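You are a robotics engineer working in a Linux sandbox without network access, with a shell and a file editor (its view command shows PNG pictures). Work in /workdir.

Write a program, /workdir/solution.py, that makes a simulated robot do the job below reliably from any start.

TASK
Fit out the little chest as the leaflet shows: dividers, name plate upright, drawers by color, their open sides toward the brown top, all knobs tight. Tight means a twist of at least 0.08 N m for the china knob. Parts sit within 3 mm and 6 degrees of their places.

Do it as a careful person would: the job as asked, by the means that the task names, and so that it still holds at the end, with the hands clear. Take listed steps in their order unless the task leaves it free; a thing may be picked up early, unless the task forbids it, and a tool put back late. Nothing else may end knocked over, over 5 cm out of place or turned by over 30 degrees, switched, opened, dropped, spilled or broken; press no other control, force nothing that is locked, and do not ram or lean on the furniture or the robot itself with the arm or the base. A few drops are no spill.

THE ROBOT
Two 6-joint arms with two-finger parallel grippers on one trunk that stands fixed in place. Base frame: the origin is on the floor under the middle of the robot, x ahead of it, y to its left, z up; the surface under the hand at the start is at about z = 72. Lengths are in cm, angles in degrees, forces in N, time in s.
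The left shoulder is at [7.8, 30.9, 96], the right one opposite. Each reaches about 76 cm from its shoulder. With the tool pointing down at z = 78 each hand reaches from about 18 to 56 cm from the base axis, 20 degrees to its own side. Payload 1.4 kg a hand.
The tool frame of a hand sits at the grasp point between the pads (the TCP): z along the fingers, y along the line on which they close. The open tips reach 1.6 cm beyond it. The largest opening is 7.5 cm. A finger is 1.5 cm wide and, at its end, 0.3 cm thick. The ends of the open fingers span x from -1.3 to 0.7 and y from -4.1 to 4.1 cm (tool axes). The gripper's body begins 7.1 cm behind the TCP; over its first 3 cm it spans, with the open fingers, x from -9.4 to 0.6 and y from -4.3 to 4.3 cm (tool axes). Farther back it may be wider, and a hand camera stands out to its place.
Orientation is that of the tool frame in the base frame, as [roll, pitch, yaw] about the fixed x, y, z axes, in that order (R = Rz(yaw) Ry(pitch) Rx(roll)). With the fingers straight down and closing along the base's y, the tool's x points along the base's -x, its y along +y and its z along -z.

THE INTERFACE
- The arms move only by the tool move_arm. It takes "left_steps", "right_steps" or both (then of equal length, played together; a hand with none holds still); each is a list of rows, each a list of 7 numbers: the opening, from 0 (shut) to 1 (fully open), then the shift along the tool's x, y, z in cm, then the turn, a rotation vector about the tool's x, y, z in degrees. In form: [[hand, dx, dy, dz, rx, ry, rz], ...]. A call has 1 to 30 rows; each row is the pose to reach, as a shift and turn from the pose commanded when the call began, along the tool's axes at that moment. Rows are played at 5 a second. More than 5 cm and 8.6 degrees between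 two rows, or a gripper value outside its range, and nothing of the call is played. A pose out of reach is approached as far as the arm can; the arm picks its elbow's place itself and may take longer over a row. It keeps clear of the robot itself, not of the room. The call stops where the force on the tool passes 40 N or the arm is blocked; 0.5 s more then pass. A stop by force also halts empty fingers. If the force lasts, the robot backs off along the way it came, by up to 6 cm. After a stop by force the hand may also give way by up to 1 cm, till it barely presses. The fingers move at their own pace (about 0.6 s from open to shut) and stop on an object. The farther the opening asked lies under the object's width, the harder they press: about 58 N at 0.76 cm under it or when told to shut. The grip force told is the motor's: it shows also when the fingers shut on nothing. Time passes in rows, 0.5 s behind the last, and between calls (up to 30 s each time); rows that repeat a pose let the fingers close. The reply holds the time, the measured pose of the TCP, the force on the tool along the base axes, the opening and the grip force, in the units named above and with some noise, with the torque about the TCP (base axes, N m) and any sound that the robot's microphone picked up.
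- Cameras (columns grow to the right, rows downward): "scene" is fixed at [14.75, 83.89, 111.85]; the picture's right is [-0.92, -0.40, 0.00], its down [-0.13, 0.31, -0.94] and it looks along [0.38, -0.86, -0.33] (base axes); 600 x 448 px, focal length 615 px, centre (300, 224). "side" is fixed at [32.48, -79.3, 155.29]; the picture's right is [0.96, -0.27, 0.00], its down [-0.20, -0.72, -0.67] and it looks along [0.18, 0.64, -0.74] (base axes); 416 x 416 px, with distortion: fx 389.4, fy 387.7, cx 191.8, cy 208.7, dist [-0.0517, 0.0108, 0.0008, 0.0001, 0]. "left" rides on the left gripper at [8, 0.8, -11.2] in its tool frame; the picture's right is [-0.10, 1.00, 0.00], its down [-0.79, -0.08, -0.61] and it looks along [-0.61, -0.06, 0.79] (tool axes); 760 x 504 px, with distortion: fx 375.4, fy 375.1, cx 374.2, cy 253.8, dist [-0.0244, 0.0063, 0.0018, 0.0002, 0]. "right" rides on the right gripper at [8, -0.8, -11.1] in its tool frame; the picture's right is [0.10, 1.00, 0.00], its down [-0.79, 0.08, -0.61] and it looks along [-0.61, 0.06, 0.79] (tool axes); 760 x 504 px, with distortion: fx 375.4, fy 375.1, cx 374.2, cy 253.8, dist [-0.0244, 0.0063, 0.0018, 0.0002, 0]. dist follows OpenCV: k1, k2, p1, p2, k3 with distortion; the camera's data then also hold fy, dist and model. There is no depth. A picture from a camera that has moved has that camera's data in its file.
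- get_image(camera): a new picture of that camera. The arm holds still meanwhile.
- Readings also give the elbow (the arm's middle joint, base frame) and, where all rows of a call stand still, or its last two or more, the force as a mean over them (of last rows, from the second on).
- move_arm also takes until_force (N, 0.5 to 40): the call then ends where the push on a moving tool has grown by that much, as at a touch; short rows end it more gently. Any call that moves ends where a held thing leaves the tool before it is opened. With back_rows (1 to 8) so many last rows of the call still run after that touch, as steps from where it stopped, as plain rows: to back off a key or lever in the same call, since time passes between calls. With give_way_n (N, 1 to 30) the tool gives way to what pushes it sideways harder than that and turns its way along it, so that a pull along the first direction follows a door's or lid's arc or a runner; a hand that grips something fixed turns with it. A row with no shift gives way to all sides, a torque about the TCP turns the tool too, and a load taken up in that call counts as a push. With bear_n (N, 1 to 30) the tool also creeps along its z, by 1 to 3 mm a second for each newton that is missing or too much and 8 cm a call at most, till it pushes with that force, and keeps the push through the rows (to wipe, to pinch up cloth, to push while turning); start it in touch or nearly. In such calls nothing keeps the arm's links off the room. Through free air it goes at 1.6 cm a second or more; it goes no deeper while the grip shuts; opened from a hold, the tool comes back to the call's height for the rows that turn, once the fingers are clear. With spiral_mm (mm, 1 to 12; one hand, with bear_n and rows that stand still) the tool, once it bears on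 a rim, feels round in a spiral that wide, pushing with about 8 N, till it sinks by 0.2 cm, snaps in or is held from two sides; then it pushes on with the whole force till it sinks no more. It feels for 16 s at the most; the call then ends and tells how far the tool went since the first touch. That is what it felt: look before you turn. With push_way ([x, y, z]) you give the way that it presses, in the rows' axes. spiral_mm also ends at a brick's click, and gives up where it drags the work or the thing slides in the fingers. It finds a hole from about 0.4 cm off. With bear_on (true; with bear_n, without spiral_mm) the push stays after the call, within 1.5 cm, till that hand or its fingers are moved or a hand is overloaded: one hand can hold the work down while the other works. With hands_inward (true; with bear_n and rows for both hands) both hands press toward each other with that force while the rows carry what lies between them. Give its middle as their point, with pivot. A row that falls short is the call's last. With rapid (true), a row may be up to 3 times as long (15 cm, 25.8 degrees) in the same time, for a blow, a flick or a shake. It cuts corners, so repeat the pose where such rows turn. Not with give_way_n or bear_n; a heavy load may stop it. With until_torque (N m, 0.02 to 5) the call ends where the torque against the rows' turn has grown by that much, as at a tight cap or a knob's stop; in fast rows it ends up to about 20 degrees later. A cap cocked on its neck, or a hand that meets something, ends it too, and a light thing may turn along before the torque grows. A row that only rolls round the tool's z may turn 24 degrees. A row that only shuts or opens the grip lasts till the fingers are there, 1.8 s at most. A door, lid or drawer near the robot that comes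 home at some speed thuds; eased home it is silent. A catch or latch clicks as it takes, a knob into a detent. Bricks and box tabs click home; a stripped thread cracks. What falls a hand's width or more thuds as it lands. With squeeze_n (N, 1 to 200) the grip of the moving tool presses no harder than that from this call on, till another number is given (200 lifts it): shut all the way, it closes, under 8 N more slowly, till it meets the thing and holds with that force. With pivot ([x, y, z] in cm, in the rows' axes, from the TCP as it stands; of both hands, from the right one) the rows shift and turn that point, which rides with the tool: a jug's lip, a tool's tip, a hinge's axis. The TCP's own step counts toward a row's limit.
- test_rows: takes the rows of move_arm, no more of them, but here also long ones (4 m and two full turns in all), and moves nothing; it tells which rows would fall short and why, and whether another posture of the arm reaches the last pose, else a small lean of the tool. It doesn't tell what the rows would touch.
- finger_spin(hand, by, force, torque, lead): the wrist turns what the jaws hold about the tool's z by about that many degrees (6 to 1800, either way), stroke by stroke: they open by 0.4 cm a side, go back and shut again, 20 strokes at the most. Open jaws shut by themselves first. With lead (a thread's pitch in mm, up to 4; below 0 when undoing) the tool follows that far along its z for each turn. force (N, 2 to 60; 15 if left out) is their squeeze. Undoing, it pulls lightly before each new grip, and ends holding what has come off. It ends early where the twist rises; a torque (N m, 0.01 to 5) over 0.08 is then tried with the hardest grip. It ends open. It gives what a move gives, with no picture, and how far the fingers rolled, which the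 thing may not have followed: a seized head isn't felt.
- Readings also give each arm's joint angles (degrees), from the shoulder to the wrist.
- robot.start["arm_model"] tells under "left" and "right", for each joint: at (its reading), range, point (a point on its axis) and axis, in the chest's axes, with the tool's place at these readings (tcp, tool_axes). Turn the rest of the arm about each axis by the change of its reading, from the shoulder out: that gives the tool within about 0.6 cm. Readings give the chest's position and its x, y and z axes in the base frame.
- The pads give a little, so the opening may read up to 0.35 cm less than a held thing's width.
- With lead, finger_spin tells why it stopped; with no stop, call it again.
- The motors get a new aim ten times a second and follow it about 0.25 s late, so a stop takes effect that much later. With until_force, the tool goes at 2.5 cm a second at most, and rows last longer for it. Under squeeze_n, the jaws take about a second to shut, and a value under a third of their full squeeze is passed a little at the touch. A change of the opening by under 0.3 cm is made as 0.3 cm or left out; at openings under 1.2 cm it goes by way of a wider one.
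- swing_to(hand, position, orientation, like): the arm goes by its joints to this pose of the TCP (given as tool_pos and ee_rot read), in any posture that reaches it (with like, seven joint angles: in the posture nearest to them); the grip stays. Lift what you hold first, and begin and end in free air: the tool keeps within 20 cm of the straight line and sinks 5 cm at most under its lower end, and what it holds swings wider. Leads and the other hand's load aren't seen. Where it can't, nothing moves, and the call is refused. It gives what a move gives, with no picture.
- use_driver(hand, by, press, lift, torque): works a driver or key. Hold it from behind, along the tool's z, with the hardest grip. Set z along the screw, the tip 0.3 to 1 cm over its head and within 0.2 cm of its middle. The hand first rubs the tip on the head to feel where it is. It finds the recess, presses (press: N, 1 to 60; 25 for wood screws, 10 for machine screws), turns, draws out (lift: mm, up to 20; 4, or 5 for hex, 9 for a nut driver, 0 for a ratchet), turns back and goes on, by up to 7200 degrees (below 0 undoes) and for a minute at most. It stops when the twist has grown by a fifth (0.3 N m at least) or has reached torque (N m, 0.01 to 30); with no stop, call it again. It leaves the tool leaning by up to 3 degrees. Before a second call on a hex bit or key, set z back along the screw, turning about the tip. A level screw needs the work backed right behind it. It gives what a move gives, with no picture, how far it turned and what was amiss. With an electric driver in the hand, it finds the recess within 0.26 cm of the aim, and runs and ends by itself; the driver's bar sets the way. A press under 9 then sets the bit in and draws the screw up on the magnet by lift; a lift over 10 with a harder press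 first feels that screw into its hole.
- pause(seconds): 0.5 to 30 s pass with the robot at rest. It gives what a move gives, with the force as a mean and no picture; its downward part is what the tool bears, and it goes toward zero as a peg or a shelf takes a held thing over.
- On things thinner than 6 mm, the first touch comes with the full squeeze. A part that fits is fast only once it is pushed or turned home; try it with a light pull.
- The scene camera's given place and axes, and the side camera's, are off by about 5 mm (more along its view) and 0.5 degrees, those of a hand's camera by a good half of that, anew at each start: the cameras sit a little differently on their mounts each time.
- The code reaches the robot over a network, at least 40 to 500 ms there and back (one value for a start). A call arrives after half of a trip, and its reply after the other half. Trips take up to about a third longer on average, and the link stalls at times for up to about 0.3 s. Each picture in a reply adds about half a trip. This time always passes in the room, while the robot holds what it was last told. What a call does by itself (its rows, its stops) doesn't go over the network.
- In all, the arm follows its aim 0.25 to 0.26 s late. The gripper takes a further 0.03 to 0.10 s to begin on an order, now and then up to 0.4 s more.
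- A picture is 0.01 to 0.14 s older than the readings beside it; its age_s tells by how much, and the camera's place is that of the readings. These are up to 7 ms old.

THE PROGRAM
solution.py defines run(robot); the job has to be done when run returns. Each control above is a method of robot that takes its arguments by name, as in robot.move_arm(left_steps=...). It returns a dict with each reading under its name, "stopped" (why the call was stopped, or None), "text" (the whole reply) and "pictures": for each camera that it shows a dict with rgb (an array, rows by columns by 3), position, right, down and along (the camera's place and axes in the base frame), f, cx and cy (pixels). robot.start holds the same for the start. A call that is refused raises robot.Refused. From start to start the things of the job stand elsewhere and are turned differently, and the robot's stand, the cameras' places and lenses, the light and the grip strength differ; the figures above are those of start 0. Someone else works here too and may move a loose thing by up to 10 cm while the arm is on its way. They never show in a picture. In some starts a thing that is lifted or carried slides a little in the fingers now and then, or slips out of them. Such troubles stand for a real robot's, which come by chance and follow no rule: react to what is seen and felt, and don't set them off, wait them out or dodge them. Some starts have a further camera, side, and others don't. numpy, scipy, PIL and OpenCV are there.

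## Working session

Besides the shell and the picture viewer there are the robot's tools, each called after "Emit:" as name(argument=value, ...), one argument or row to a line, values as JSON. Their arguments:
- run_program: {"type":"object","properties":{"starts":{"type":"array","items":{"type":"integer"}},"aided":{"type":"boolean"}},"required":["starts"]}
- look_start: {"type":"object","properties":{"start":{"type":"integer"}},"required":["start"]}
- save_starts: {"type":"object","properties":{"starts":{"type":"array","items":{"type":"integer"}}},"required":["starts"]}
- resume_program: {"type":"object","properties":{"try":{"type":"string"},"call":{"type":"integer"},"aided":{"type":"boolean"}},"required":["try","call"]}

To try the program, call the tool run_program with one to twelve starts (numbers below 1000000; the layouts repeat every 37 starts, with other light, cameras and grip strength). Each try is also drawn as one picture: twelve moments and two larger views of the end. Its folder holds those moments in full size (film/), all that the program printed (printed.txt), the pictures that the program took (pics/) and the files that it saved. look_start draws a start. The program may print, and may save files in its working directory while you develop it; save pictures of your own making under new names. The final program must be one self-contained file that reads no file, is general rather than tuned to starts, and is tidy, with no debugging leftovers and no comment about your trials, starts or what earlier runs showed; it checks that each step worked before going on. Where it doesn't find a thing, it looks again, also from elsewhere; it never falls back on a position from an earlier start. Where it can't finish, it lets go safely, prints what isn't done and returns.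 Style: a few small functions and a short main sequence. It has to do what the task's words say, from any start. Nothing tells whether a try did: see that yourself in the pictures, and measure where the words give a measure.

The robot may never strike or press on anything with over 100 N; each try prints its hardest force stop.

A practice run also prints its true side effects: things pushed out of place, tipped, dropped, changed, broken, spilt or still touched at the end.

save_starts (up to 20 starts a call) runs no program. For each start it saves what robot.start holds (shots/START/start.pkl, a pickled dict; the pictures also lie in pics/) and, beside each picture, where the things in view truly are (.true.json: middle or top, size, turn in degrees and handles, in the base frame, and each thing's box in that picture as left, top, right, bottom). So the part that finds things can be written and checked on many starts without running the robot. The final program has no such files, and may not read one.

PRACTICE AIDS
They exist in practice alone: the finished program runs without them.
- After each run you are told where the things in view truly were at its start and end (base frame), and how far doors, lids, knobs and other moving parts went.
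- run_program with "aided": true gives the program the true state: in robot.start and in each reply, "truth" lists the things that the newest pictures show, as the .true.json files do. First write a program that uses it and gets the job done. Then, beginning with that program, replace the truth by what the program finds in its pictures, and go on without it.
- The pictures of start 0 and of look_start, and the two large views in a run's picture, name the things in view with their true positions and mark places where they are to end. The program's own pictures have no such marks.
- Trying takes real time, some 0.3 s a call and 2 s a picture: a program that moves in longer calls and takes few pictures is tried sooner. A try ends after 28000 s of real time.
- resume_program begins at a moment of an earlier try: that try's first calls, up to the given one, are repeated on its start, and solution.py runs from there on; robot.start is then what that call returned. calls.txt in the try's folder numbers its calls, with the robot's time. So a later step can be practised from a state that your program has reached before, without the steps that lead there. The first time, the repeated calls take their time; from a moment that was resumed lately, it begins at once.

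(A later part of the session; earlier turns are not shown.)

```bash
cd /workdir && ls && wc -l src/* && cat src/00_head.py src/10_geometry.py src/20_vision.py
```

```text
an1.py
an2.py
b1.py
build.py
bun.py
bundle.py
c1.py
c10.py
c11.py
c12.py
c13.py
c2.py
c3.py
c4.py
c5.py
c6.py
c7.py
c8.py
c9.py
cov.py
dev_base.py
dev_data.py
dev_skill.py
dev_skill2.py
dl.py
e1.py
e10.py
e11.py
e2.py
e3.py
e4.py
e5.py
e6.py
e7.py
e8.py
e9.py
fr3.pkl
g_div.py
g_drawer.py
g_knob.py
g_pins.py
g_plate.py
geo_fing.py
geo_fing2.py
geo_frame.py
k1.py
k2.py
k3.py
k4.py
k5.py
kin.py
lib.py
mkstate.py
mont.py
o1.py
o2.py
o3.py
o4.py
pics
runs
shots
show.py
sight.pkl
solution.py
src
start0
state.py
t1.py
t_chest.py
t_knob.py
truth.py
v
vis0.py
zoom.py
   22 src/00_head.py
  131 src/10_geometry.py
  258 src/20_vision.py
  130 src/30_arm.py
  108 src/40_shapes.py
   50 src/45_parts.py
  131 src/50_calibrate.py
   97 src/60_find.py
  927 total
"""Fits out the little color chest: dividers, name plate, drawers and knobs.

Lengths are in cm and angles in radians; a pose is a 4 x 4 matrix in the base frame.
"""
import itertools
from dataclasses import dataclass
from functools import cached_property

import cv2
import numpy as np
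from scipy.optimize import least_squares
from scipy.spatial.transform import Rotation

DEG = np.pi / 180
TABLE = 72.0
BOARD = 72.9


class Trouble(Exception):
    """A step didn't work."""


# ---------------------------------------------------------------- poses

def shift(x=0.0, y=0.0, z=0.0):
    """Pure translations; the arguments may be arrays."""
    xyz = np.stack(np.broadcast_arrays(x, y, z), -1)
    poses = np.tile(np.eye(4), xyz.shape[:-1] + (1, 1))
    poses[..., :3, 3] = xyz
    return poses


def turn(axis, angle):
    """Pure turns about the x, y or z axis; the angle may be an array."""
    angle = np.asarray(angle, float)
    i, j = {"x": (1, 2), "y": (2, 0), "z": (0, 1)}[axis]
    poses = np.tile(np.eye(4), angle.shape + (1, 1))
    poses[..., i, i] = poses[..., j, j] = np.cos(angle)
    poses[..., j, i] = np.sin(angle)
    poses[..., i, j] = -np.sin(angle)
    return poses


def from_twist(twist):
    """Poses from a shift and a rotation vector."""
    twist = np.asarray(twist, float)
    poses = shift(*twist[..., :3].T)
    poses[..., :3, :3] = Rotation.from_rotvec(twist[..., 3:]).as_matrix()
    return poses


def to_twist(poses):
    return np.concatenate([poses[..., :3, 3], Rotation.from_matrix(poses[..., :3, :3]).as_rotvec()], -1)


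def invert(poses):
    return np.linalg.inv(poses)


def carry(poses, points):
    """Points given in the poses' axes, in the parent's axes."""
    return points @ np.swapaxes(poses[..., :3, :3], -1, -2) + poses[..., None, :3, 3]


def place(poses, point):
    return poses[..., :3, :3] @ np.asarray(point, float) + poses[..., :3, 3]


def norm(vectors):
    return np.linalg.norm(vectors, axis=-1)


def unit(vectors):
    return vectors / (norm(vectors)[..., None] + 1e-12)


def yaw_of(pose):
    return np.arctan2(pose[..., 1, 0], pose[..., 0, 0])


def lean_of(pose):
    return np.arccos(np.clip(pose[..., 2, 2], -1, 1))


def standing(x, y, z, yaw):
    return shift(x, y, z) @ turn("z", yaw)


def pointing_down(x, y, z, yaw=0.0, pitch=0.0):
    """A tool pose; with a positive pitch the fingers point ahead."""
    return standing(x, y, z, yaw) @ turn("y", np.pi - np.asarray(pitch))


def blend(start, end, parts):
    """Poses that lie the given parts of the way from start to end."""
    return start @ from_twist(np.outer(parts, to_twist(invert(start) @ end)))


def grid(*axes):
    """All combinations of the values, as one flat array for each axis."""
    return [values.ravel() for values in np.meshgrid(*axes, indexing="ij")]


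# ---------------------------------------------------------------- the arm's build

SHOULDER = 2.0
LINKS = np.array([26.38, 25.24, 7.37])
WRIST_TO_TCP = shift(4.4, 0, 16.64)
JOINT_LOW = np.array([-140, -80, 10, -74, -88, -118]) * DEG
JOINT_HIGH = np.array([140, 110, 160, 101, 88, 118]) * DEG
JOINT_FRICTION = np.array([0.3, 1.2, 0.8, 0.5, 0.6, 0.5]) * DEG


def arm_base(side):
    return shift(6, 30 * side, 96)


def forward(joints, side):
    """Tool poses for joint angles: base, shoulder, elbow, wrist pitch, wrist yaw and roll."""
    slopes = np.cumsum(joints[..., 1:4], -1)
    wrist = shift(SHOULDER + np.sin(slopes) @ LINKS, 0, np.cos(slopes) @ LINKS)
    hand = turn("y", slopes[..., 2]) @ turn("x", joints[..., 4]) @ turn("z", joints[..., 5])
    return arm_base(side) @ turn("z", joints[..., 0]) @ wrist @ hand @ WRIST_TO_TCP


def backward(poses, side):
    """Joint angles for tool poses. Out of reach, the elbow's angle is negative."""
    wrist = invert(arm_base(side)) @ poses @ invert(WRIST_TO_TCP)
    base = np.arctan2(wrist[..., 1, 3], wrist[..., 0, 3])
    wrist = turn("z", -base) @ wrist
    slope = np.pi - np.arctan2(wrist[..., 0, 2], -wrist[..., 2, 2])
    out = wrist[..., 0, 3] - SHOULDER - LINKS[2] * np.sin(slope)
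    up = wrist[..., 2, 3] - LINKS[2] * np.cos(slope)
    bend = (out ** 2 + up ** 2 - LINKS[0] ** 2 - LINKS[1] ** 2) / (2 * LINKS[0] * LINKS[1])
    elbow = np.where(bend > 1, 1 - bend, np.arccos(np.clip(bend, -1, 1)))
    shoulder = np.arctan2(out, up) - np.arctan2(LINKS[1] * np.sin(elbow), LINKS[0] + LINKS[1] * np.cos(elbow))
    side_turn = -np.arcsin(np.clip(wrist[..., 1, 2], -1, 1))
    roll = np.arctan2(wrist[..., 1, 0], wrist[..., 1, 1])
    return np.stack([base, shoulder, elbow, slope - shoulder - elbow, side_turn, roll], -1)


def joint_room(joints):
    """How far the nearest joint is from its end."""
    return np.minimum(joints - JOINT_LOW, JOINT_HIGH - joints).min(-1)


def joint_levers(joints):
    """The lever of the hand's weight at the shoulder, the elbow and the wrist."""
    slopes = np.cumsum(joints[..., 1:4], -1)
    reaches = np.sin(slopes) * (LINKS + [0, 0, 3])
    return np.cumsum(reaches[..., ::-1], -1)[..., ::-1]


# ---------------------------------------------------------------- pictures and edge fitting

NO_BOXES = np.zeros((0, 2, 3))
COLOR_AXES = np.float32([[1 / 3, 1, 0.5], [1 / 3, -1, 0.5], [1 / 3, 0, -1]])
PAINT_SPREAD = np.float32([0.25, 0.06, 0.08])
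FINGER_OUTSIDE = np.array([[0.61, 0.295, 1.45], [0.61, 0.75, -1.1], [0.61, 1.21, -2.2], [0.61, 2.134, -4.4]])
FINGER_INSIDE = np.array([[0.3, 0.01, 1.65], [-0.514, 0.01, 1.6], [-1.144, 0.0, 0.9], [-1.929, 0.01, 0.0],
                          [-3.113, 0.095, -1.3], [-4.366, 0.178, -2.7]])
FINGER_TIP = np.array([[0.61, 0.05, 1.56], [0.61, 0.16, 1.56]])


def on_finger(points, side, gap):
    return (np.asarray(points) + [0, gap / 2, 0]) * [1, side, 1]


class Shape:
    """Points along a thing's edges with the pieces of edge they stand for, and boxes that fill it, in its own axes."""

    def __init__(self, lines, boxes=NO_BOXES, step=0.25):
        points, tangents = [], []
        for line in lines:
            for a, b in itertools.pairwise(np.array(line, float)):
                count = max(1, round(norm(b - a) / step))
                points.append(a + np.outer((np.arange(count) + 0.5) / count, b - a))
                tangents.append(np.tile((b - a) / count, (count, 1)))
        self.points, self.tangents = np.vstack(points), np.vstack(tangents)
        self.boxes = np.sort(np.array(boxes, float), axis=1)
        low, high = self.points.min(0), self.points.max(0)
        self.middle, self.radius = (low + high) / 2, norm(high - low) / 2

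    def edges(self, eye):
        """The edge points that the thing itself doesn't hide from the eye, and their pieces of edge."""
        seen = ~behind(self.points, eye, self.boxes)
        return self.points[seen], self.tangents[seen]


def behind(points, eye, boxes):
    """Which points one of the boxes hides from the eye."""
    enter, leave = 0.0, 1.0
    for axis in range(3):
        ray = eye[axis] - points[:, axis] + 1e-9
        first = (boxes[:, :1, axis] + 0.01 - points[:, axis]) / ray
        second = (boxes[:, 1:, axis] - 0.01 - points[:, axis]) / ray
        enter, leave = np.maximum(enter, np.minimum(first, second)), np.minimum(leave, np.maximum(first, second))
    return (leave > enter).any(0)


def finger_shape(gap):
    lines = [on_finger(line, side, gap) for side in (-1, 1) for line in (FINGER_OUTSIDE, FINGER_INSIDE, FINGER_TIP)]
    return Shape(lines, step=0.15)


class View:
    """A picture without distortion, the camera's pose, and the mask of what the gripper leaves free."""

    def __init__(self, picture, camera, white=0.0):
        self.focal = np.array([picture["f"], picture.get("fy", picture["f"])])
        self.centre = np.array([picture["cx"], picture["cy"]])
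        lens = np.c_[np.r_[np.diag(self.focal), [[0, 0]]], [*self.centre, 1]]
        bend = np.array(picture.get("dist", np.zeros(5)), float)
        straight = cv2.undistort(np.ascontiguousarray(picture["rgb"]), lens, bend)
        self.rgb = cv2.GaussianBlur(straight.astype(np.float32), (0, 0), 0.6)
        self.free = cv2.erode((straight.max(2) > 0).astype(np.uint8), np.ones((7, 7)), borderValue=0)
        self.camera, self.white = camera, white
        self.maps = {}

    def mask_gripper(self, tool, gap):
        root = [[0.61, 2.7, -5.3], [0.61, 2.8, -7.5], [0.61, 0, -7.5], [-8.6, 0.3, -7.5]]
        finger = np.vstack([FINGER_TIP, FINGER_OUTSIDE, root, FINGER_INSIDE[::-1]])
        body = [[0.8, -7, -6.1], [0.8, 7, -6.1], [2, 7, -10.5], [2, -7, -10.5]]
        hidden = np.zeros_like(self.free)
        for outline in (on_finger(finger, -1, gap), on_finger(finger, 1, gap), np.array(body)):
            cv2.fillPoly(hidden, [self.project(carry(tool, outline)).round().astype(np.int32)], 1)
        self.free[cv2.dilate(hidden, np.ones((7, 7))) > 0] = 0

    @property
    def eye(self):
        return self.camera[:3, 3]

    @property
    def colors(self):
        """Brightness, redness and yellowness on a log scale, as against the table's."""
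        return np.log(self.rgb + 8) @ COLOR_AXES - np.float32(self.white)

    def likeness(self, paint):
        """How like the paint each pixel is, from 0 to 1."""
        return np.exp(-0.5 * np.square((self.colors - np.float32(paint)) / PAINT_SPREAD).sum(2)) * self.free

    def project(self, points):
        local = (points - self.eye) @ self.camera[:3, :3]
        return local[..., :2] / np.maximum(local[..., 2:], 0.5) * self.focal + self.centre

    def on_level(self, pixels, height):
        """The points at a height that the pixels show."""
        flat = (pixels - self.centre) / self.focal
        rays = np.concatenate([flat, np.ones_like(flat[..., :1])], -1) @ self.camera[:3, :3].T
        return self.eye + rays * (height - self.eye[2]) / np.minimum(rays[..., 2:], -1e-3)

    def sample(self, image, pixels):
        """The image's values at an array of pixels; zero outside the picture."""
        rows = np.asarray(pixels, np.float32).reshape(-1, 2)
        padded = np.resize(rows, (len(rows) // 1024 + 1, 1024, 2))
        values = cv2.remap(image, padded, None, cv2.INTER_LINEAR)
        return values.reshape(-1, *image.shape[2:])[:len(rows)].reshape(pixels.shape[:-1] + image.shape[2:])

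    def uncovered(self, points, covers):
        """Which points lie behind none of the covers, which are pairs of a pose and boxes."""
        seen = np.ones(len(points), bool)
        for pose, boxes in covers:
            local = carry(invert(pose), np.vstack([points, self.eye]))
            seen &= ~behind(local[:-1], local[-1], boxes)
        return seen

    def shows(self, points, covers=()):
        return (self.sample(self.free, self.project(points)) > 0) & self.uncovered(points, covers)

    def find_edges(self, points, tangents, reach):
        """Across each point: the normal, the pixel of the likeliest edge within reach, how clear that edge is,
        and the point's share of the outline."""
        pixels = self.project(points)
        pieces = self.project(points + tangents) - pixels
        along = unit(pieces)
        normals = along[:, ::-1] * [-1, 1]
        offsets = np.arange(-reach - 1, reach + 1.1, 0.5)
        across = pixels[:, None] + normals[:, None] * offsets[:, None]
        profile = sum(self.sample(self.rgb, across + step * along[:, None]) for step in (-1, 0, 1)) / 3
        slope = norm(profile[:, 2:] - profile[:, :-2])
        before, here, after = slope[:, :-2], slope[:, 1:-1], slope[:, 2:]
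        peaks = (here > before) & (here >= after) & (here > 3) & (self.sample(self.free, across[:, 2:-2]) > 0)
        places = offsets[2:-2] + 0.25 * peaks * (before - after) / np.where(peaks, before - 2 * here + after, -1)
        merit = peaks * np.minimum(here, 25) * np.exp(-0.5 * (places / (0.6 * reach)) ** 2)
        best = np.arange(len(points)), merit.argmax(1)
        clear = peaks[best] * np.minimum(here[best] / 14, 1)
        return normals, pixels + normals * places[best][:, None], clear, np.minimum(norm(pieces) / 4, 2)

    def edge_maps(self, shrink):
        """Of the shrunk picture, for each of 8 directions: how well an edge that runs this way shows nearby."""
        if shrink not in self.maps:
            small, free = (cv2.resize(image, None, fx=1 / shrink, fy=1 / shrink, interpolation=cv2.INTER_AREA)
                           for image in (np.sqrt(self.rgb + 10), self.free.astype(np.float32)))
            slope = cv2.Sobel(small, -1, 1, 0) + 1j * cv2.Sobel(small, -1, 0, 1)
            doubled = (slope ** 2).sum(2)
            size = np.sqrt(abs(doubled))
            strength = np.minimum(size / 4, 1) * size / (cv2.dilate(size, np.ones((3, 3))) + 0.01) * (free > 0.99)
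            maps = []
            for way in range(8):
                match = np.maximum(-np.cos(np.angle(doubled) - way * np.pi / 4), 0) ** 4
                near = cv2.GaussianBlur(cv2.dilate((strength * match).astype(np.float32), np.ones((3, 3))), (0, 0), 1.0)
                maps.append(np.pad((near - 0.6 * cv2.blur(near, (21, 21)) - 0.1) * free, 1))
            self.maps[shrink] = np.array(maps)
        return self.maps[shrink]


def scan(shape, pose, view, radius, covers=()):
    """Slides a shape over the view, by a radius in cm at most. Gives its best score and the pose that has it."""
    middle = place(pose, shape.middle)
    scale = view.focal[0] / max((middle - view.eye) @ view.camera[:3, 2], 5)
    shrink = int(np.clip(shape.radius * scale / 28 + 0.5, 1, 6))
    maps = view.edge_maps(shrink)
    points, tangents = shape.edges(place(invert(pose), view.eye))
    seen = view.uncovered(carry(pose, points), covers)
    points, tangents = carry(pose, points[seen]), tangents[seen] @ pose[:3, :3].T
    pixels = view.project(points)
    along = view.project(points + tangents) - pixels
    ways = np.round(np.arctan2(along[:, 1], along[:, 0]) * 8 / np.pi).astype(int) % 8
    reach = int(radius * scale / shrink / 2) + 1
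    steps = 2 * np.arange(-reach, reach + 1)
    columns, rows = np.round((pixels.T + 0.5) / shrink + 0.5).astype(int)[:, :, None] + steps
    looked_up = maps[ways[:, None, None], rows.clip(0, maps.shape[1] - 1)[:, :, None],
                     columns.clip(0, maps.shape[2] - 1)[:, None]]
    scores = np.tensordot(norm(along), looked_up, 1) / (norm(along).sum() + 1)
    row, column = np.unravel_index(scores.argmax(), scores.shape)
    moved = view.on_level(view.project(middle) + shrink * steps[[column, row]], middle[2])
    return scores.max(), shift(*moved - middle) @ pose


@dataclass
class Fit:
    pose: np.ndarray
    quality: float
    count: float
    strain: float = 0.0

    @property
    def evidence(self):
        return (self.quality - 0.4) * self.count - self.strain


def match_edges(shape, frame, inner, view, reach, covers):
    """The shape's visible edge points in the frame's axes, and the edges that the view has near them."""
    pose = frame @ inner
    points, tangents = shape.edges(place(invert(pose), view.eye))
    seen = view.shows(carry(pose, points), covers)
    found = view.find_edges(carry(pose, points[seen]), tangents[seen] @ pose[:3, :3].T, reach)
    return view, carry(inner, points[seen]), *found


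def edge_errors(frame, view, points, normals, targets):
    """How far the edges lie from the projected points, and how that changes with a twist of the frame."""
    to_camera = invert(view.camera) @ frame
    local = carry(to_camera, points)
    pull = normals * view.focal / local[:, 2:]
    pull = np.c_[pull, -(pull * local[:, :2]).sum(1) / local[:, 2]] @ to_camera[:3, :3]
    return ((targets - view.project(carry(frame, points))) * normals).sum(1), np.c_[pull, np.cross(points, pull)]


def fit_shape(shape, pose, view, spread, reaches=(8, 5, 3, 2), covers=(), anchor=None, axes=None):
    """Moves a shape onto the edges in a view. The spread tells how far it may lie from the anchor,
    along and about the given axes. Both are the first pose unless they are given."""
    anchor = pose if anchor is None else anchor
    axes = anchor if axes is None else axes
    inner = invert(axes) @ anchor
    frame = pose @ invert(inner)
    stiffness = np.diag(1 / np.square(spread))
    for reach in reaches:
        *match, clear, shares = match_edges(shape, frame, inner, view, reach, covers)
        if shares.sum() < 6:
            return Fit(pose, 0.0, 0)
        for _ in range(2):
            errors, slopes = edge_errors(frame, *match)
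            weighted = slopes.T * clear * shares / (1 + (4 * errors / reach) ** 2)
            back = stiffness @ to_twist(invert(frame) @ axes)
            frame = frame @ from_twist(np.linalg.solve(weighted @ slopes + stiffness, weighted @ errors + back))
    strain = np.square(to_twist(invert(axes) @ frame) / spread).sum() / 2
    return Fit(frame @ inner, np.average(clear * (abs(errors) < 1), weights=shares), shares.sum(), strain)


def best_fit(shape, poses, view, spread, tries=20, **options):
    """The best fit from the poses, and from chance poses near the best one while that isn't clear."""
    options.setdefault("anchor", poses[0])
    best = max((fit_shape(shape, pose, view, spread, **options) for pose in poses), key=lambda fit: fit.evidence)
    chance = np.random.default_rng(0)
    for _ in range(tries):
        if best.quality > 0.92:
            break
        centre = shift(*place(best.pose, shape.middle))
        steps = chance.normal(size=7)
        sight = centre[:3, 3] - view.eye
        twist = np.r_[norm(sight) * 0.007 * steps[:3] + sight * 0.03 * steps[3], np.median(spread[3:]) * steps[4:] / 2]
        fit = fit_shape(shape, centre @ from_twist(twist) @ invert(centre) @ best.pose, view, spread, **options)
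        best = max(best, fit, key=lambda fit: fit.evidence)
    return best


def table_color(views):
    """The commonest color in the views."""
    colors = np.vstack([(view.colors + view.white)[::4, ::4][view.free[::4, ::4] > 0] for view in views])
    common = np.median(colors, 0)
    for _ in range(6):
        common = colors[norm((colors - common) / PAINT_SPREAD) < 1].mean(0)
    return common


def loose(cm, degrees):
    """A spread that is the same along all axes."""
    return np.array([cm] * 3 + [degrees * DEG] * 3)
```

```bash
cd /workdir && cat src/30_arm.py src/40_shapes.py src/45_parts.py
```

```text
# ---------------------------------------------------------------- an arm

FULL_GAP = 7.5
USUAL_ERRORS = np.r_[np.array([0, 0, -0.5, 0.5, 0, 0, 0.017, 0.031, 0.065]) * DEG, 0.3, 0, 0, 0, -1 * DEG]
ERROR_SPREAD = np.r_[np.array([0.6, 1.2, 1.3, 3.5, 1.5, 3, 0.02, 0.02, 0.03]) * DEG, 1.4, 0.6, 0.6, [0.5 * DEG] * 2]
WOBBLE = np.outer([(-1) ** (row // 2) * (2.2 - 0.22 * (row // 2)) for row in range(18)],
                  JOINT_FRICTION * [1, 1, -1, 1, 1, 1])


def true_joints(joints, errors):
    """The joints' true angles, given their readings and the arm's errors."""
    bent = joints + errors[:6]
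    bent[..., 1:4] += joint_levers(joints) * errors[6:9]
    return bent


def stand_error(side, errors):
    return arm_base(side) @ from_twist([*errors[9:], 0]) @ invert(arm_base(side))


def true_pose(joints, side, errors):
    return stand_error(side, errors) @ forward(true_joints(joints, errors), side)


def read_pose(reply, name):
    pose = shift(*reply[name + "_tool_pos"])
    pose[:3, :3] = Rotation.from_euler("xyz", reply[name + "_ee_rot"], degrees=True).as_matrix()
    return pose


def read_camera(picture):
    pose = shift(*picture["position"])
    pose[:3, :3] = Rotation.from_matrix(np.c_[picture["right"], picture["down"], picture["along"]]).as_matrix()
    return pose


class Arm:
    """One arm with its camera. All poses are true ones: the readings are corrected by `errors`, which
    holds the joints' offsets, their sag, and the shift and lean of the arm's base."""

    def __init__(self, robot, name):
        self.robot, self.name = robot, name
        self.side = 1 if name == "left" else -1
        self.errors = USUAL_ERRORS
        self.opening = 1.0
        self.white = 0.0
        self.take_reply(robot.start)
        self.aim = self.joints
        self.read_mount = invert(read_pose(robot.start, name)) @ read_camera(robot.start["pictures"][name])
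        self.mount = self.read_mount

    def take_reply(self, reply):
        self.reply = reply
        self.joints = backward(read_pose(reply, self.name), self.side)
        self.gap = reply[self.name + "_finger_gap"]

    @property
    def tool(self):
        return true_pose(self.joints, self.side, self.errors)

    def solve(self, poses):
        """The readings at which the tool truly has these poses."""
        wanted = backward(invert(stand_error(self.side, self.errors)) @ poses, self.side)
        joints = wanted - self.errors[:6]
        return joints + wanted - true_joints(joints, self.errors)

    def room(self, poses):
        """How far the poses are from the joints' ends and from a stretched elbow."""
        return np.minimum(joint_room(self.solve(poses)), backward(poses, self.side)[..., 2] - JOINT_LOW[2])

    def rows(self, path):
        steps = to_twist(invert(forward(self.aim, self.side)) @ forward(path, self.side))
        return np.c_[np.full(len(path), self.opening), steps[:, :3], steps[:, 3:] / DEG].tolist()

    def play(self, path, **options):
        """Plays joint angles, one row each, and tells why it was stopped, if it was."""
        for part in np.array_split(path, len(path) // 22 + 1):
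            self.take_reply(self.robot.move_arm(**{self.name + "_steps": self.rows(part)}, **options))
            lost = norm(forward(part[-1], self.side)[:3, 3] - forward(self.joints, self.side)[:3, 3]) > 4
            self.aim = self.joints if self.reply["stopped"] or lost else part[-1]
            if self.reply["stopped"] or lost:
                return self.reply["stopped"] or "fell short"
        return None

    def spaced(self, path, step):
        """Rows from the aim through the path, at most a step in cm and 7 degrees apart."""
        path = np.vstack([self.aim, path])
        poses = forward(path, self.side)
        moves = to_twist(invert(poses[:-1]) @ poses[1:])
        way = np.r_[0, np.cumsum(np.maximum(norm(moves[:, :3]) / step, norm(moves[:, 3:]) / (7 * DEG)) + 1e-6)]
        marks = np.linspace(0, way[-1], int(way[-1]) + 2)[1:]
        return np.stack([np.interp(marks, way, column) for column in path.T], -1)

    def line(self, pose, step=2.0, wobble=0.0, **options):
        """Moves straight to a pose. A dying wobble at the end shakes the joints free of their friction."""
        path = self.solve(blend(true_pose(self.aim, self.side, self.errors), pose, np.linspace(0, 1, 13)[1:]))
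        return self.follow(path, step, wobble, **options)

    def follow(self, path, step, wobble, **options):
        rows = self.spaced(path, step)
        if wobble:
            rows = np.vstack([rows, path[-1] + wobble * WOBBLE, path[-1]])
        stopped = self.play(rows, **options)
        if wobble and not stopped:
            self.aim = (self.aim + self.joints) / 2
        return stopped

    def swing(self, pose, wobble=0.0):
        """Goes by the joints to a pose, no lower on the way than at the lower end."""
        path = self.aim + np.outer(np.linspace(0, 1, 21), self.solve(pose) - self.aim)
        poses = forward(path, self.side)
        sunk = np.maximum(poses[[0, -1], 2, 3].min() - poses[:, 2, 3], 0)
        raised = backward(shift(z=sunk) @ poses, self.side)
        path = np.where((joint_room(raised) > 0)[:, None], raised, path)
        return self.follow(path[1:], 4.0, wobble)

    def set_gap(self, gap, rows=3, **options):
        self.opening = min(gap / FULL_GAP, 1.0)
        return self.play(np.tile(self.aim, (rows, 1)), **options)

    def look(self, masked=True):
        picture = self.robot.get_image(camera=self.name)["pictures"][self.name]
        self.joints = backward(read_camera(picture) @ invert(self.read_mount), self.side)
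        view = View(picture, self.tool @ self.mount, self.white)
        view.arm, view.joints = self, self.joints
        if masked:
            view.mask_gripper(self.tool, self.gap)
        return view


# ---------------------------------------------------------------- the things' shapes

RIM = 5.2
FLOOR = 0.6
CELL_X, CELL_Y = 5.9, 5.1


def rectangle(x0, x1, y0, y1, z):
    return [(x0, y0, z), (x1, y0, z), (x1, y1, z), (x0, y1, z), (x0, y0, z)]


def circle(x, y, z, radius, corners=12):
    radius /= np.cos(np.pi / corners)
    return [(x + radius * np.cos(a), y + radius * np.sin(a), z) for a in np.linspace(0, 2 * np.pi, corners + 1)]


def chest_shape():
    """The chest lies on its back; the origin is under the middle of its cavity, y points to the brown top."""
    lines = [rectangle(-9.8, 9.8, -6.05, 8.25, RIM), rectangle(-10.4, 10.4, 8.3, 9.15, 5.8)]
    boxes = [[(-9.8, -6.05, 0), (9.8, 8.25, FLOOR)], [(-10.4, 8.3, 0), (10.4, 9.15, 5.8)],
             [(-9.8, -6.05, 0), (9.8, -5.15, RIM)], [(-9.8, 5.15, 0), (9.8, 8.25, RIM)]]
    for side in (-1, 1):
        boxes.append([(side * 8.9, -6.05, 0), (side * 9.8, 8.25, RIM)])
        lines += [[(side * 9.8, -6.05, 0), (side * 9.8, -6.05, RIM)], [(side * 10.4, 9.15, 0), (side * 10.4, 9.15, 5.8)]]
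        for a, b in ((-4.85, -0.31), (0.31, 4.85)):
            boxes.append([(side * 8.6, a, 0), (side * 9.8, b, RIM)])
            lines += [[(side * 8.6, a, z), (side * 8.6, b, z)] for z in (FLOOR, RIM)]
        for a, b in ((-8.6, -3.26), (-2.64, 2.64), (3.26, 8.6)):
            boxes.append([(a, side * 4.85, 0), (b, side * 5.85, RIM)])
            lines += [[(a, side * 4.85, z), (b, side * 4.85, z)] for z in (FLOOR, RIM)]
        grooves = [(side * 8.6, y) for y in (-0.31, 0.31)] + [(x, side * 4.85) for x in (-3.26, -2.64, 2.64, 3.26)]
        lines += [[(x, y, FLOOR), (x, y, RIM)] for x, y in grooves]
    return Shape(lines, boxes, step=0.3)


def divider_shape(half, notches, notches_up):
    """A divider stands on its origin's level and runs along x. The short edges across it count manifold,
    as they alone place it when it is seen edge-on."""
    edge, other = (4.4, 0) if notches_up else (0, 4.4)
    outline = [(-half, other), (-half, edge)]
    for x in notches:
        outline += [(x - 0.31, edge), (x - 0.31, 2.2), (x + 0.31, 2.2), (x + 0.31, edge)]
    outline += [(half, edge), (half, other), (-half, other)]
    lines = [[(x, y, z) for x, z in outline] for y in (-0.25, 0.25)]
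    lines += 5 * [[(x, -0.2, z), (x, 0.2, z)] for x, z in outline[:-1]]
    ends = np.array([x for x, z in outline if z == edge]).reshape(-1, 2)
    boxes = [[(-half, -0.25, 2.2), (half, 0.25, other)]] + [[(a, -0.25, edge), (b, 0.25, other)] for a, b in ends]
    return Shape(lines, boxes, step=0.2)


def plate_shape():
    """The plate's origin is under its middle, y points to the top of its word."""
    lines = [line for z in (0.02, 1.0) for side in (-1, 1)
             for line in ([(-2.5, side, z), (2.5, side, z)], [(2.7 * side, -0.8, z), (2.7 * side, 0.8, z)])]
    lines += [circle(x, 0, 1, 0.29, 8) for x in (-2.1, 2.1)]
    return Shape(lines, [[(-2.7, -1, 0), (2.7, 1, 1)]], step=0.15)


def drawer_shape(whole):
    """A drawer, or its front alone. It stands on its origin's level with its front up, y points to its open side."""
    lines = [line for z in (4.29, 5.17) for side in (-1, 1) for line in (
        [(-2.6, 2.42 * side, z), (2.6, 2.42 * side, z)], [(2.82 * side, -2.2, z), (2.82 * side, 2.2, z)])]
    if whole:
        lines += [rectangle(-2.56, 2.56, -2.2, 2.2, 0)]
        lines += [[(x, y, 0), (x, y, 4.25)] for x in (-2.56, 2.56) for y in (-2.2, 2.2)]
    boxes = [[(-2.82, -2.42, 4.29), (2.82, 2.42, 5.17)], [(-2.56, -2.2, 0), (2.56, 2.2, 4.3)],
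             [(-0.3, -0.3, 5), (0.3, 0.3, 6.2)]]
    return Shape(lines, boxes)


class KnobShape(Shape):
    """A knob stands on its origin. It is a turned body, so its outline depends on the eye."""
    RADII = np.array([0, 0.3, 0.8, 0.62, 0.62, 1.0, 1.15, 1.13, 0.8, 0])
    HEIGHTS = np.array([0, 0, 0, 0.5, 0.95, 1.15, 1.45, 1.93, 2.3, 2.4])

    def __init__(self):
        super().__init__([[(0, 0, 0), (0, 0, 2.8)]], [[(-1, -1, 1), (1, 1, 2.4)], [(-0.7, -0.7, 0), (0.7, 0.7, 1)]])
        way = np.arange(32) * np.pi / 16
        outward = np.c_[np.cos(way), np.sin(way), 0 * way]
        self.rings = self.RADII[:, None, None] * outward + self.HEIGHTS[:, None, None] * [0, 0, 1]
        self.around = np.cross([0, 0, np.pi / 16], self.rings)
        self.upward = np.diff(self.rings, axis=0) / 2

    def edges(self, eye):
        facing = (np.cross(self.around[2], self.upward) * (eye - self.rings[1:])).sum(2) > 0
        on_ring = facing[:-1] != facing[1:]
        on_ring[:2] |= facing[0]
        on_ring[6] |= unit(eye)[2] > 0.65
        on_ring[2:4] = False
        on_band = (facing != np.roll(facing, 1, axis=1)) & (self.RADII[1:] * self.RADII[:-1] > 0)[:, None]
        starts, pieces = self.rings[:-1][on_band], self.upward[on_band]
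        points = np.vstack([self.rings[1:-1][on_ring], starts + 0.5 * pieces, starts + 1.5 * pieces])
        tangents = np.vstack([self.around[1:-1][on_ring], pieces, pieces])
        rises = (self.HEIGHTS[:, None] - points[:, 2]) / (eye[2] - points[:, 2] + 1e-9)
        crossings = points[:, :2] + rises[..., None] * (eye - points)[:, :2]
        hidden = ((rises > 1e-6) & (norm(crossings) < self.RADII[:, None] - 0.02)).any(0)
        return points[~hidden], tangents[~hidden]


CHEST = chest_shape()
LONG_DIVIDER = divider_shape(8.85, (-2.95, 2.95), True)
SHORT_DIVIDER = divider_shape(5.1, (0,), False)
PLATE = plate_shape()
DRAWER = drawer_shape(True)
FRONT = drawer_shape(False)
KNOB = KnobShape()


# ---------------------------------------------------------------- the kinds of parts

@dataclass(eq=False)
class Kind:
    """What like parts share: the point on them that shows their paint, the ways in which they come to rest,
    and the turn about the upright after which they look the same."""
    name: str
    shape: Shape
    paint: tuple
    spot: tuple
    rests: list
    count: int = 1


@dataclass(eq=False)
class Part:
    kind: Kind
    pose: np.ndarray

    @property
    def middle(self):
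        return place(self.pose, self.kind.shape.middle)


def tipped(axis, degrees, lift):
    return shift(z=lift) @ turn(axis, degrees * DEG)


def turned(poses, step, end=180):
    """The poses, each turned about the upright in steps of so many degrees."""
    return [turn("z", yaw * DEG) @ pose for pose in poses for yaw in range(0, end, step)]


WOOD = (-0.42, 0.2, 0.43)
BOARD_PAINT = (0.1, 0.09, 0.25)
DRAWER_PAINTS = {"red": (-0.62, 0.78, 0.38), "yellow": (-0.28, 0.19, 0.87), "green": (-0.18, -0.12, 0.09),
                 "pink": (0.1, 0.19, 0.05), "teal": (-0.5, -0.48, -0.38), "grey": (-0.55, -0.03, -0.13)}
DRAWER_RESTS = (turned([np.eye(4)], 10) + turned([tipped("x", 16, 0), tipped("y", 16, 0)], 15, 360)
                + turned([tipped("x", 87, 2.2), tipped("y", 87, 2.55)], 12, 360))
PLATE_RESTS = turned([np.eye(4)], 10) + turned([tipped("x", 18, 0), tipped("y", 14, 0)], 15, 360)
KNOB_RESTS = [np.eye(4), tipped("x", 180, 2.4)] + turned([tipped("x", 74, 0.7)], 20, 360)

LONG = Kind("long divider", LONG_DIVIDER, WOOD, (0, 0, 3), turned([np.eye(4)], 4))
SHORT = Kind("short divider", SHORT_DIVIDER, WOOD, (0, 0, 3), turned([np.eye(4)], 6), 2)
NAME_PLATE = Kind("name plate", PLATE, (-0.66, -0.03, -0.12), (0, 0, 1), PLATE_RESTS)
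DRAWERS = [Kind(color + " drawer", DRAWER, paint, (0, 0, 5), DRAWER_RESTS) for color, paint in DRAWER_PAINTS.items()]
KNOBS = Kind("knob", KNOB, (0.35, -0.04, -0.05), (0, 0, 1.8), KNOB_RESTS, 6)
KINDS = [*DRAWERS, LONG, SHORT, NAME_PLATE, KNOBS]
```

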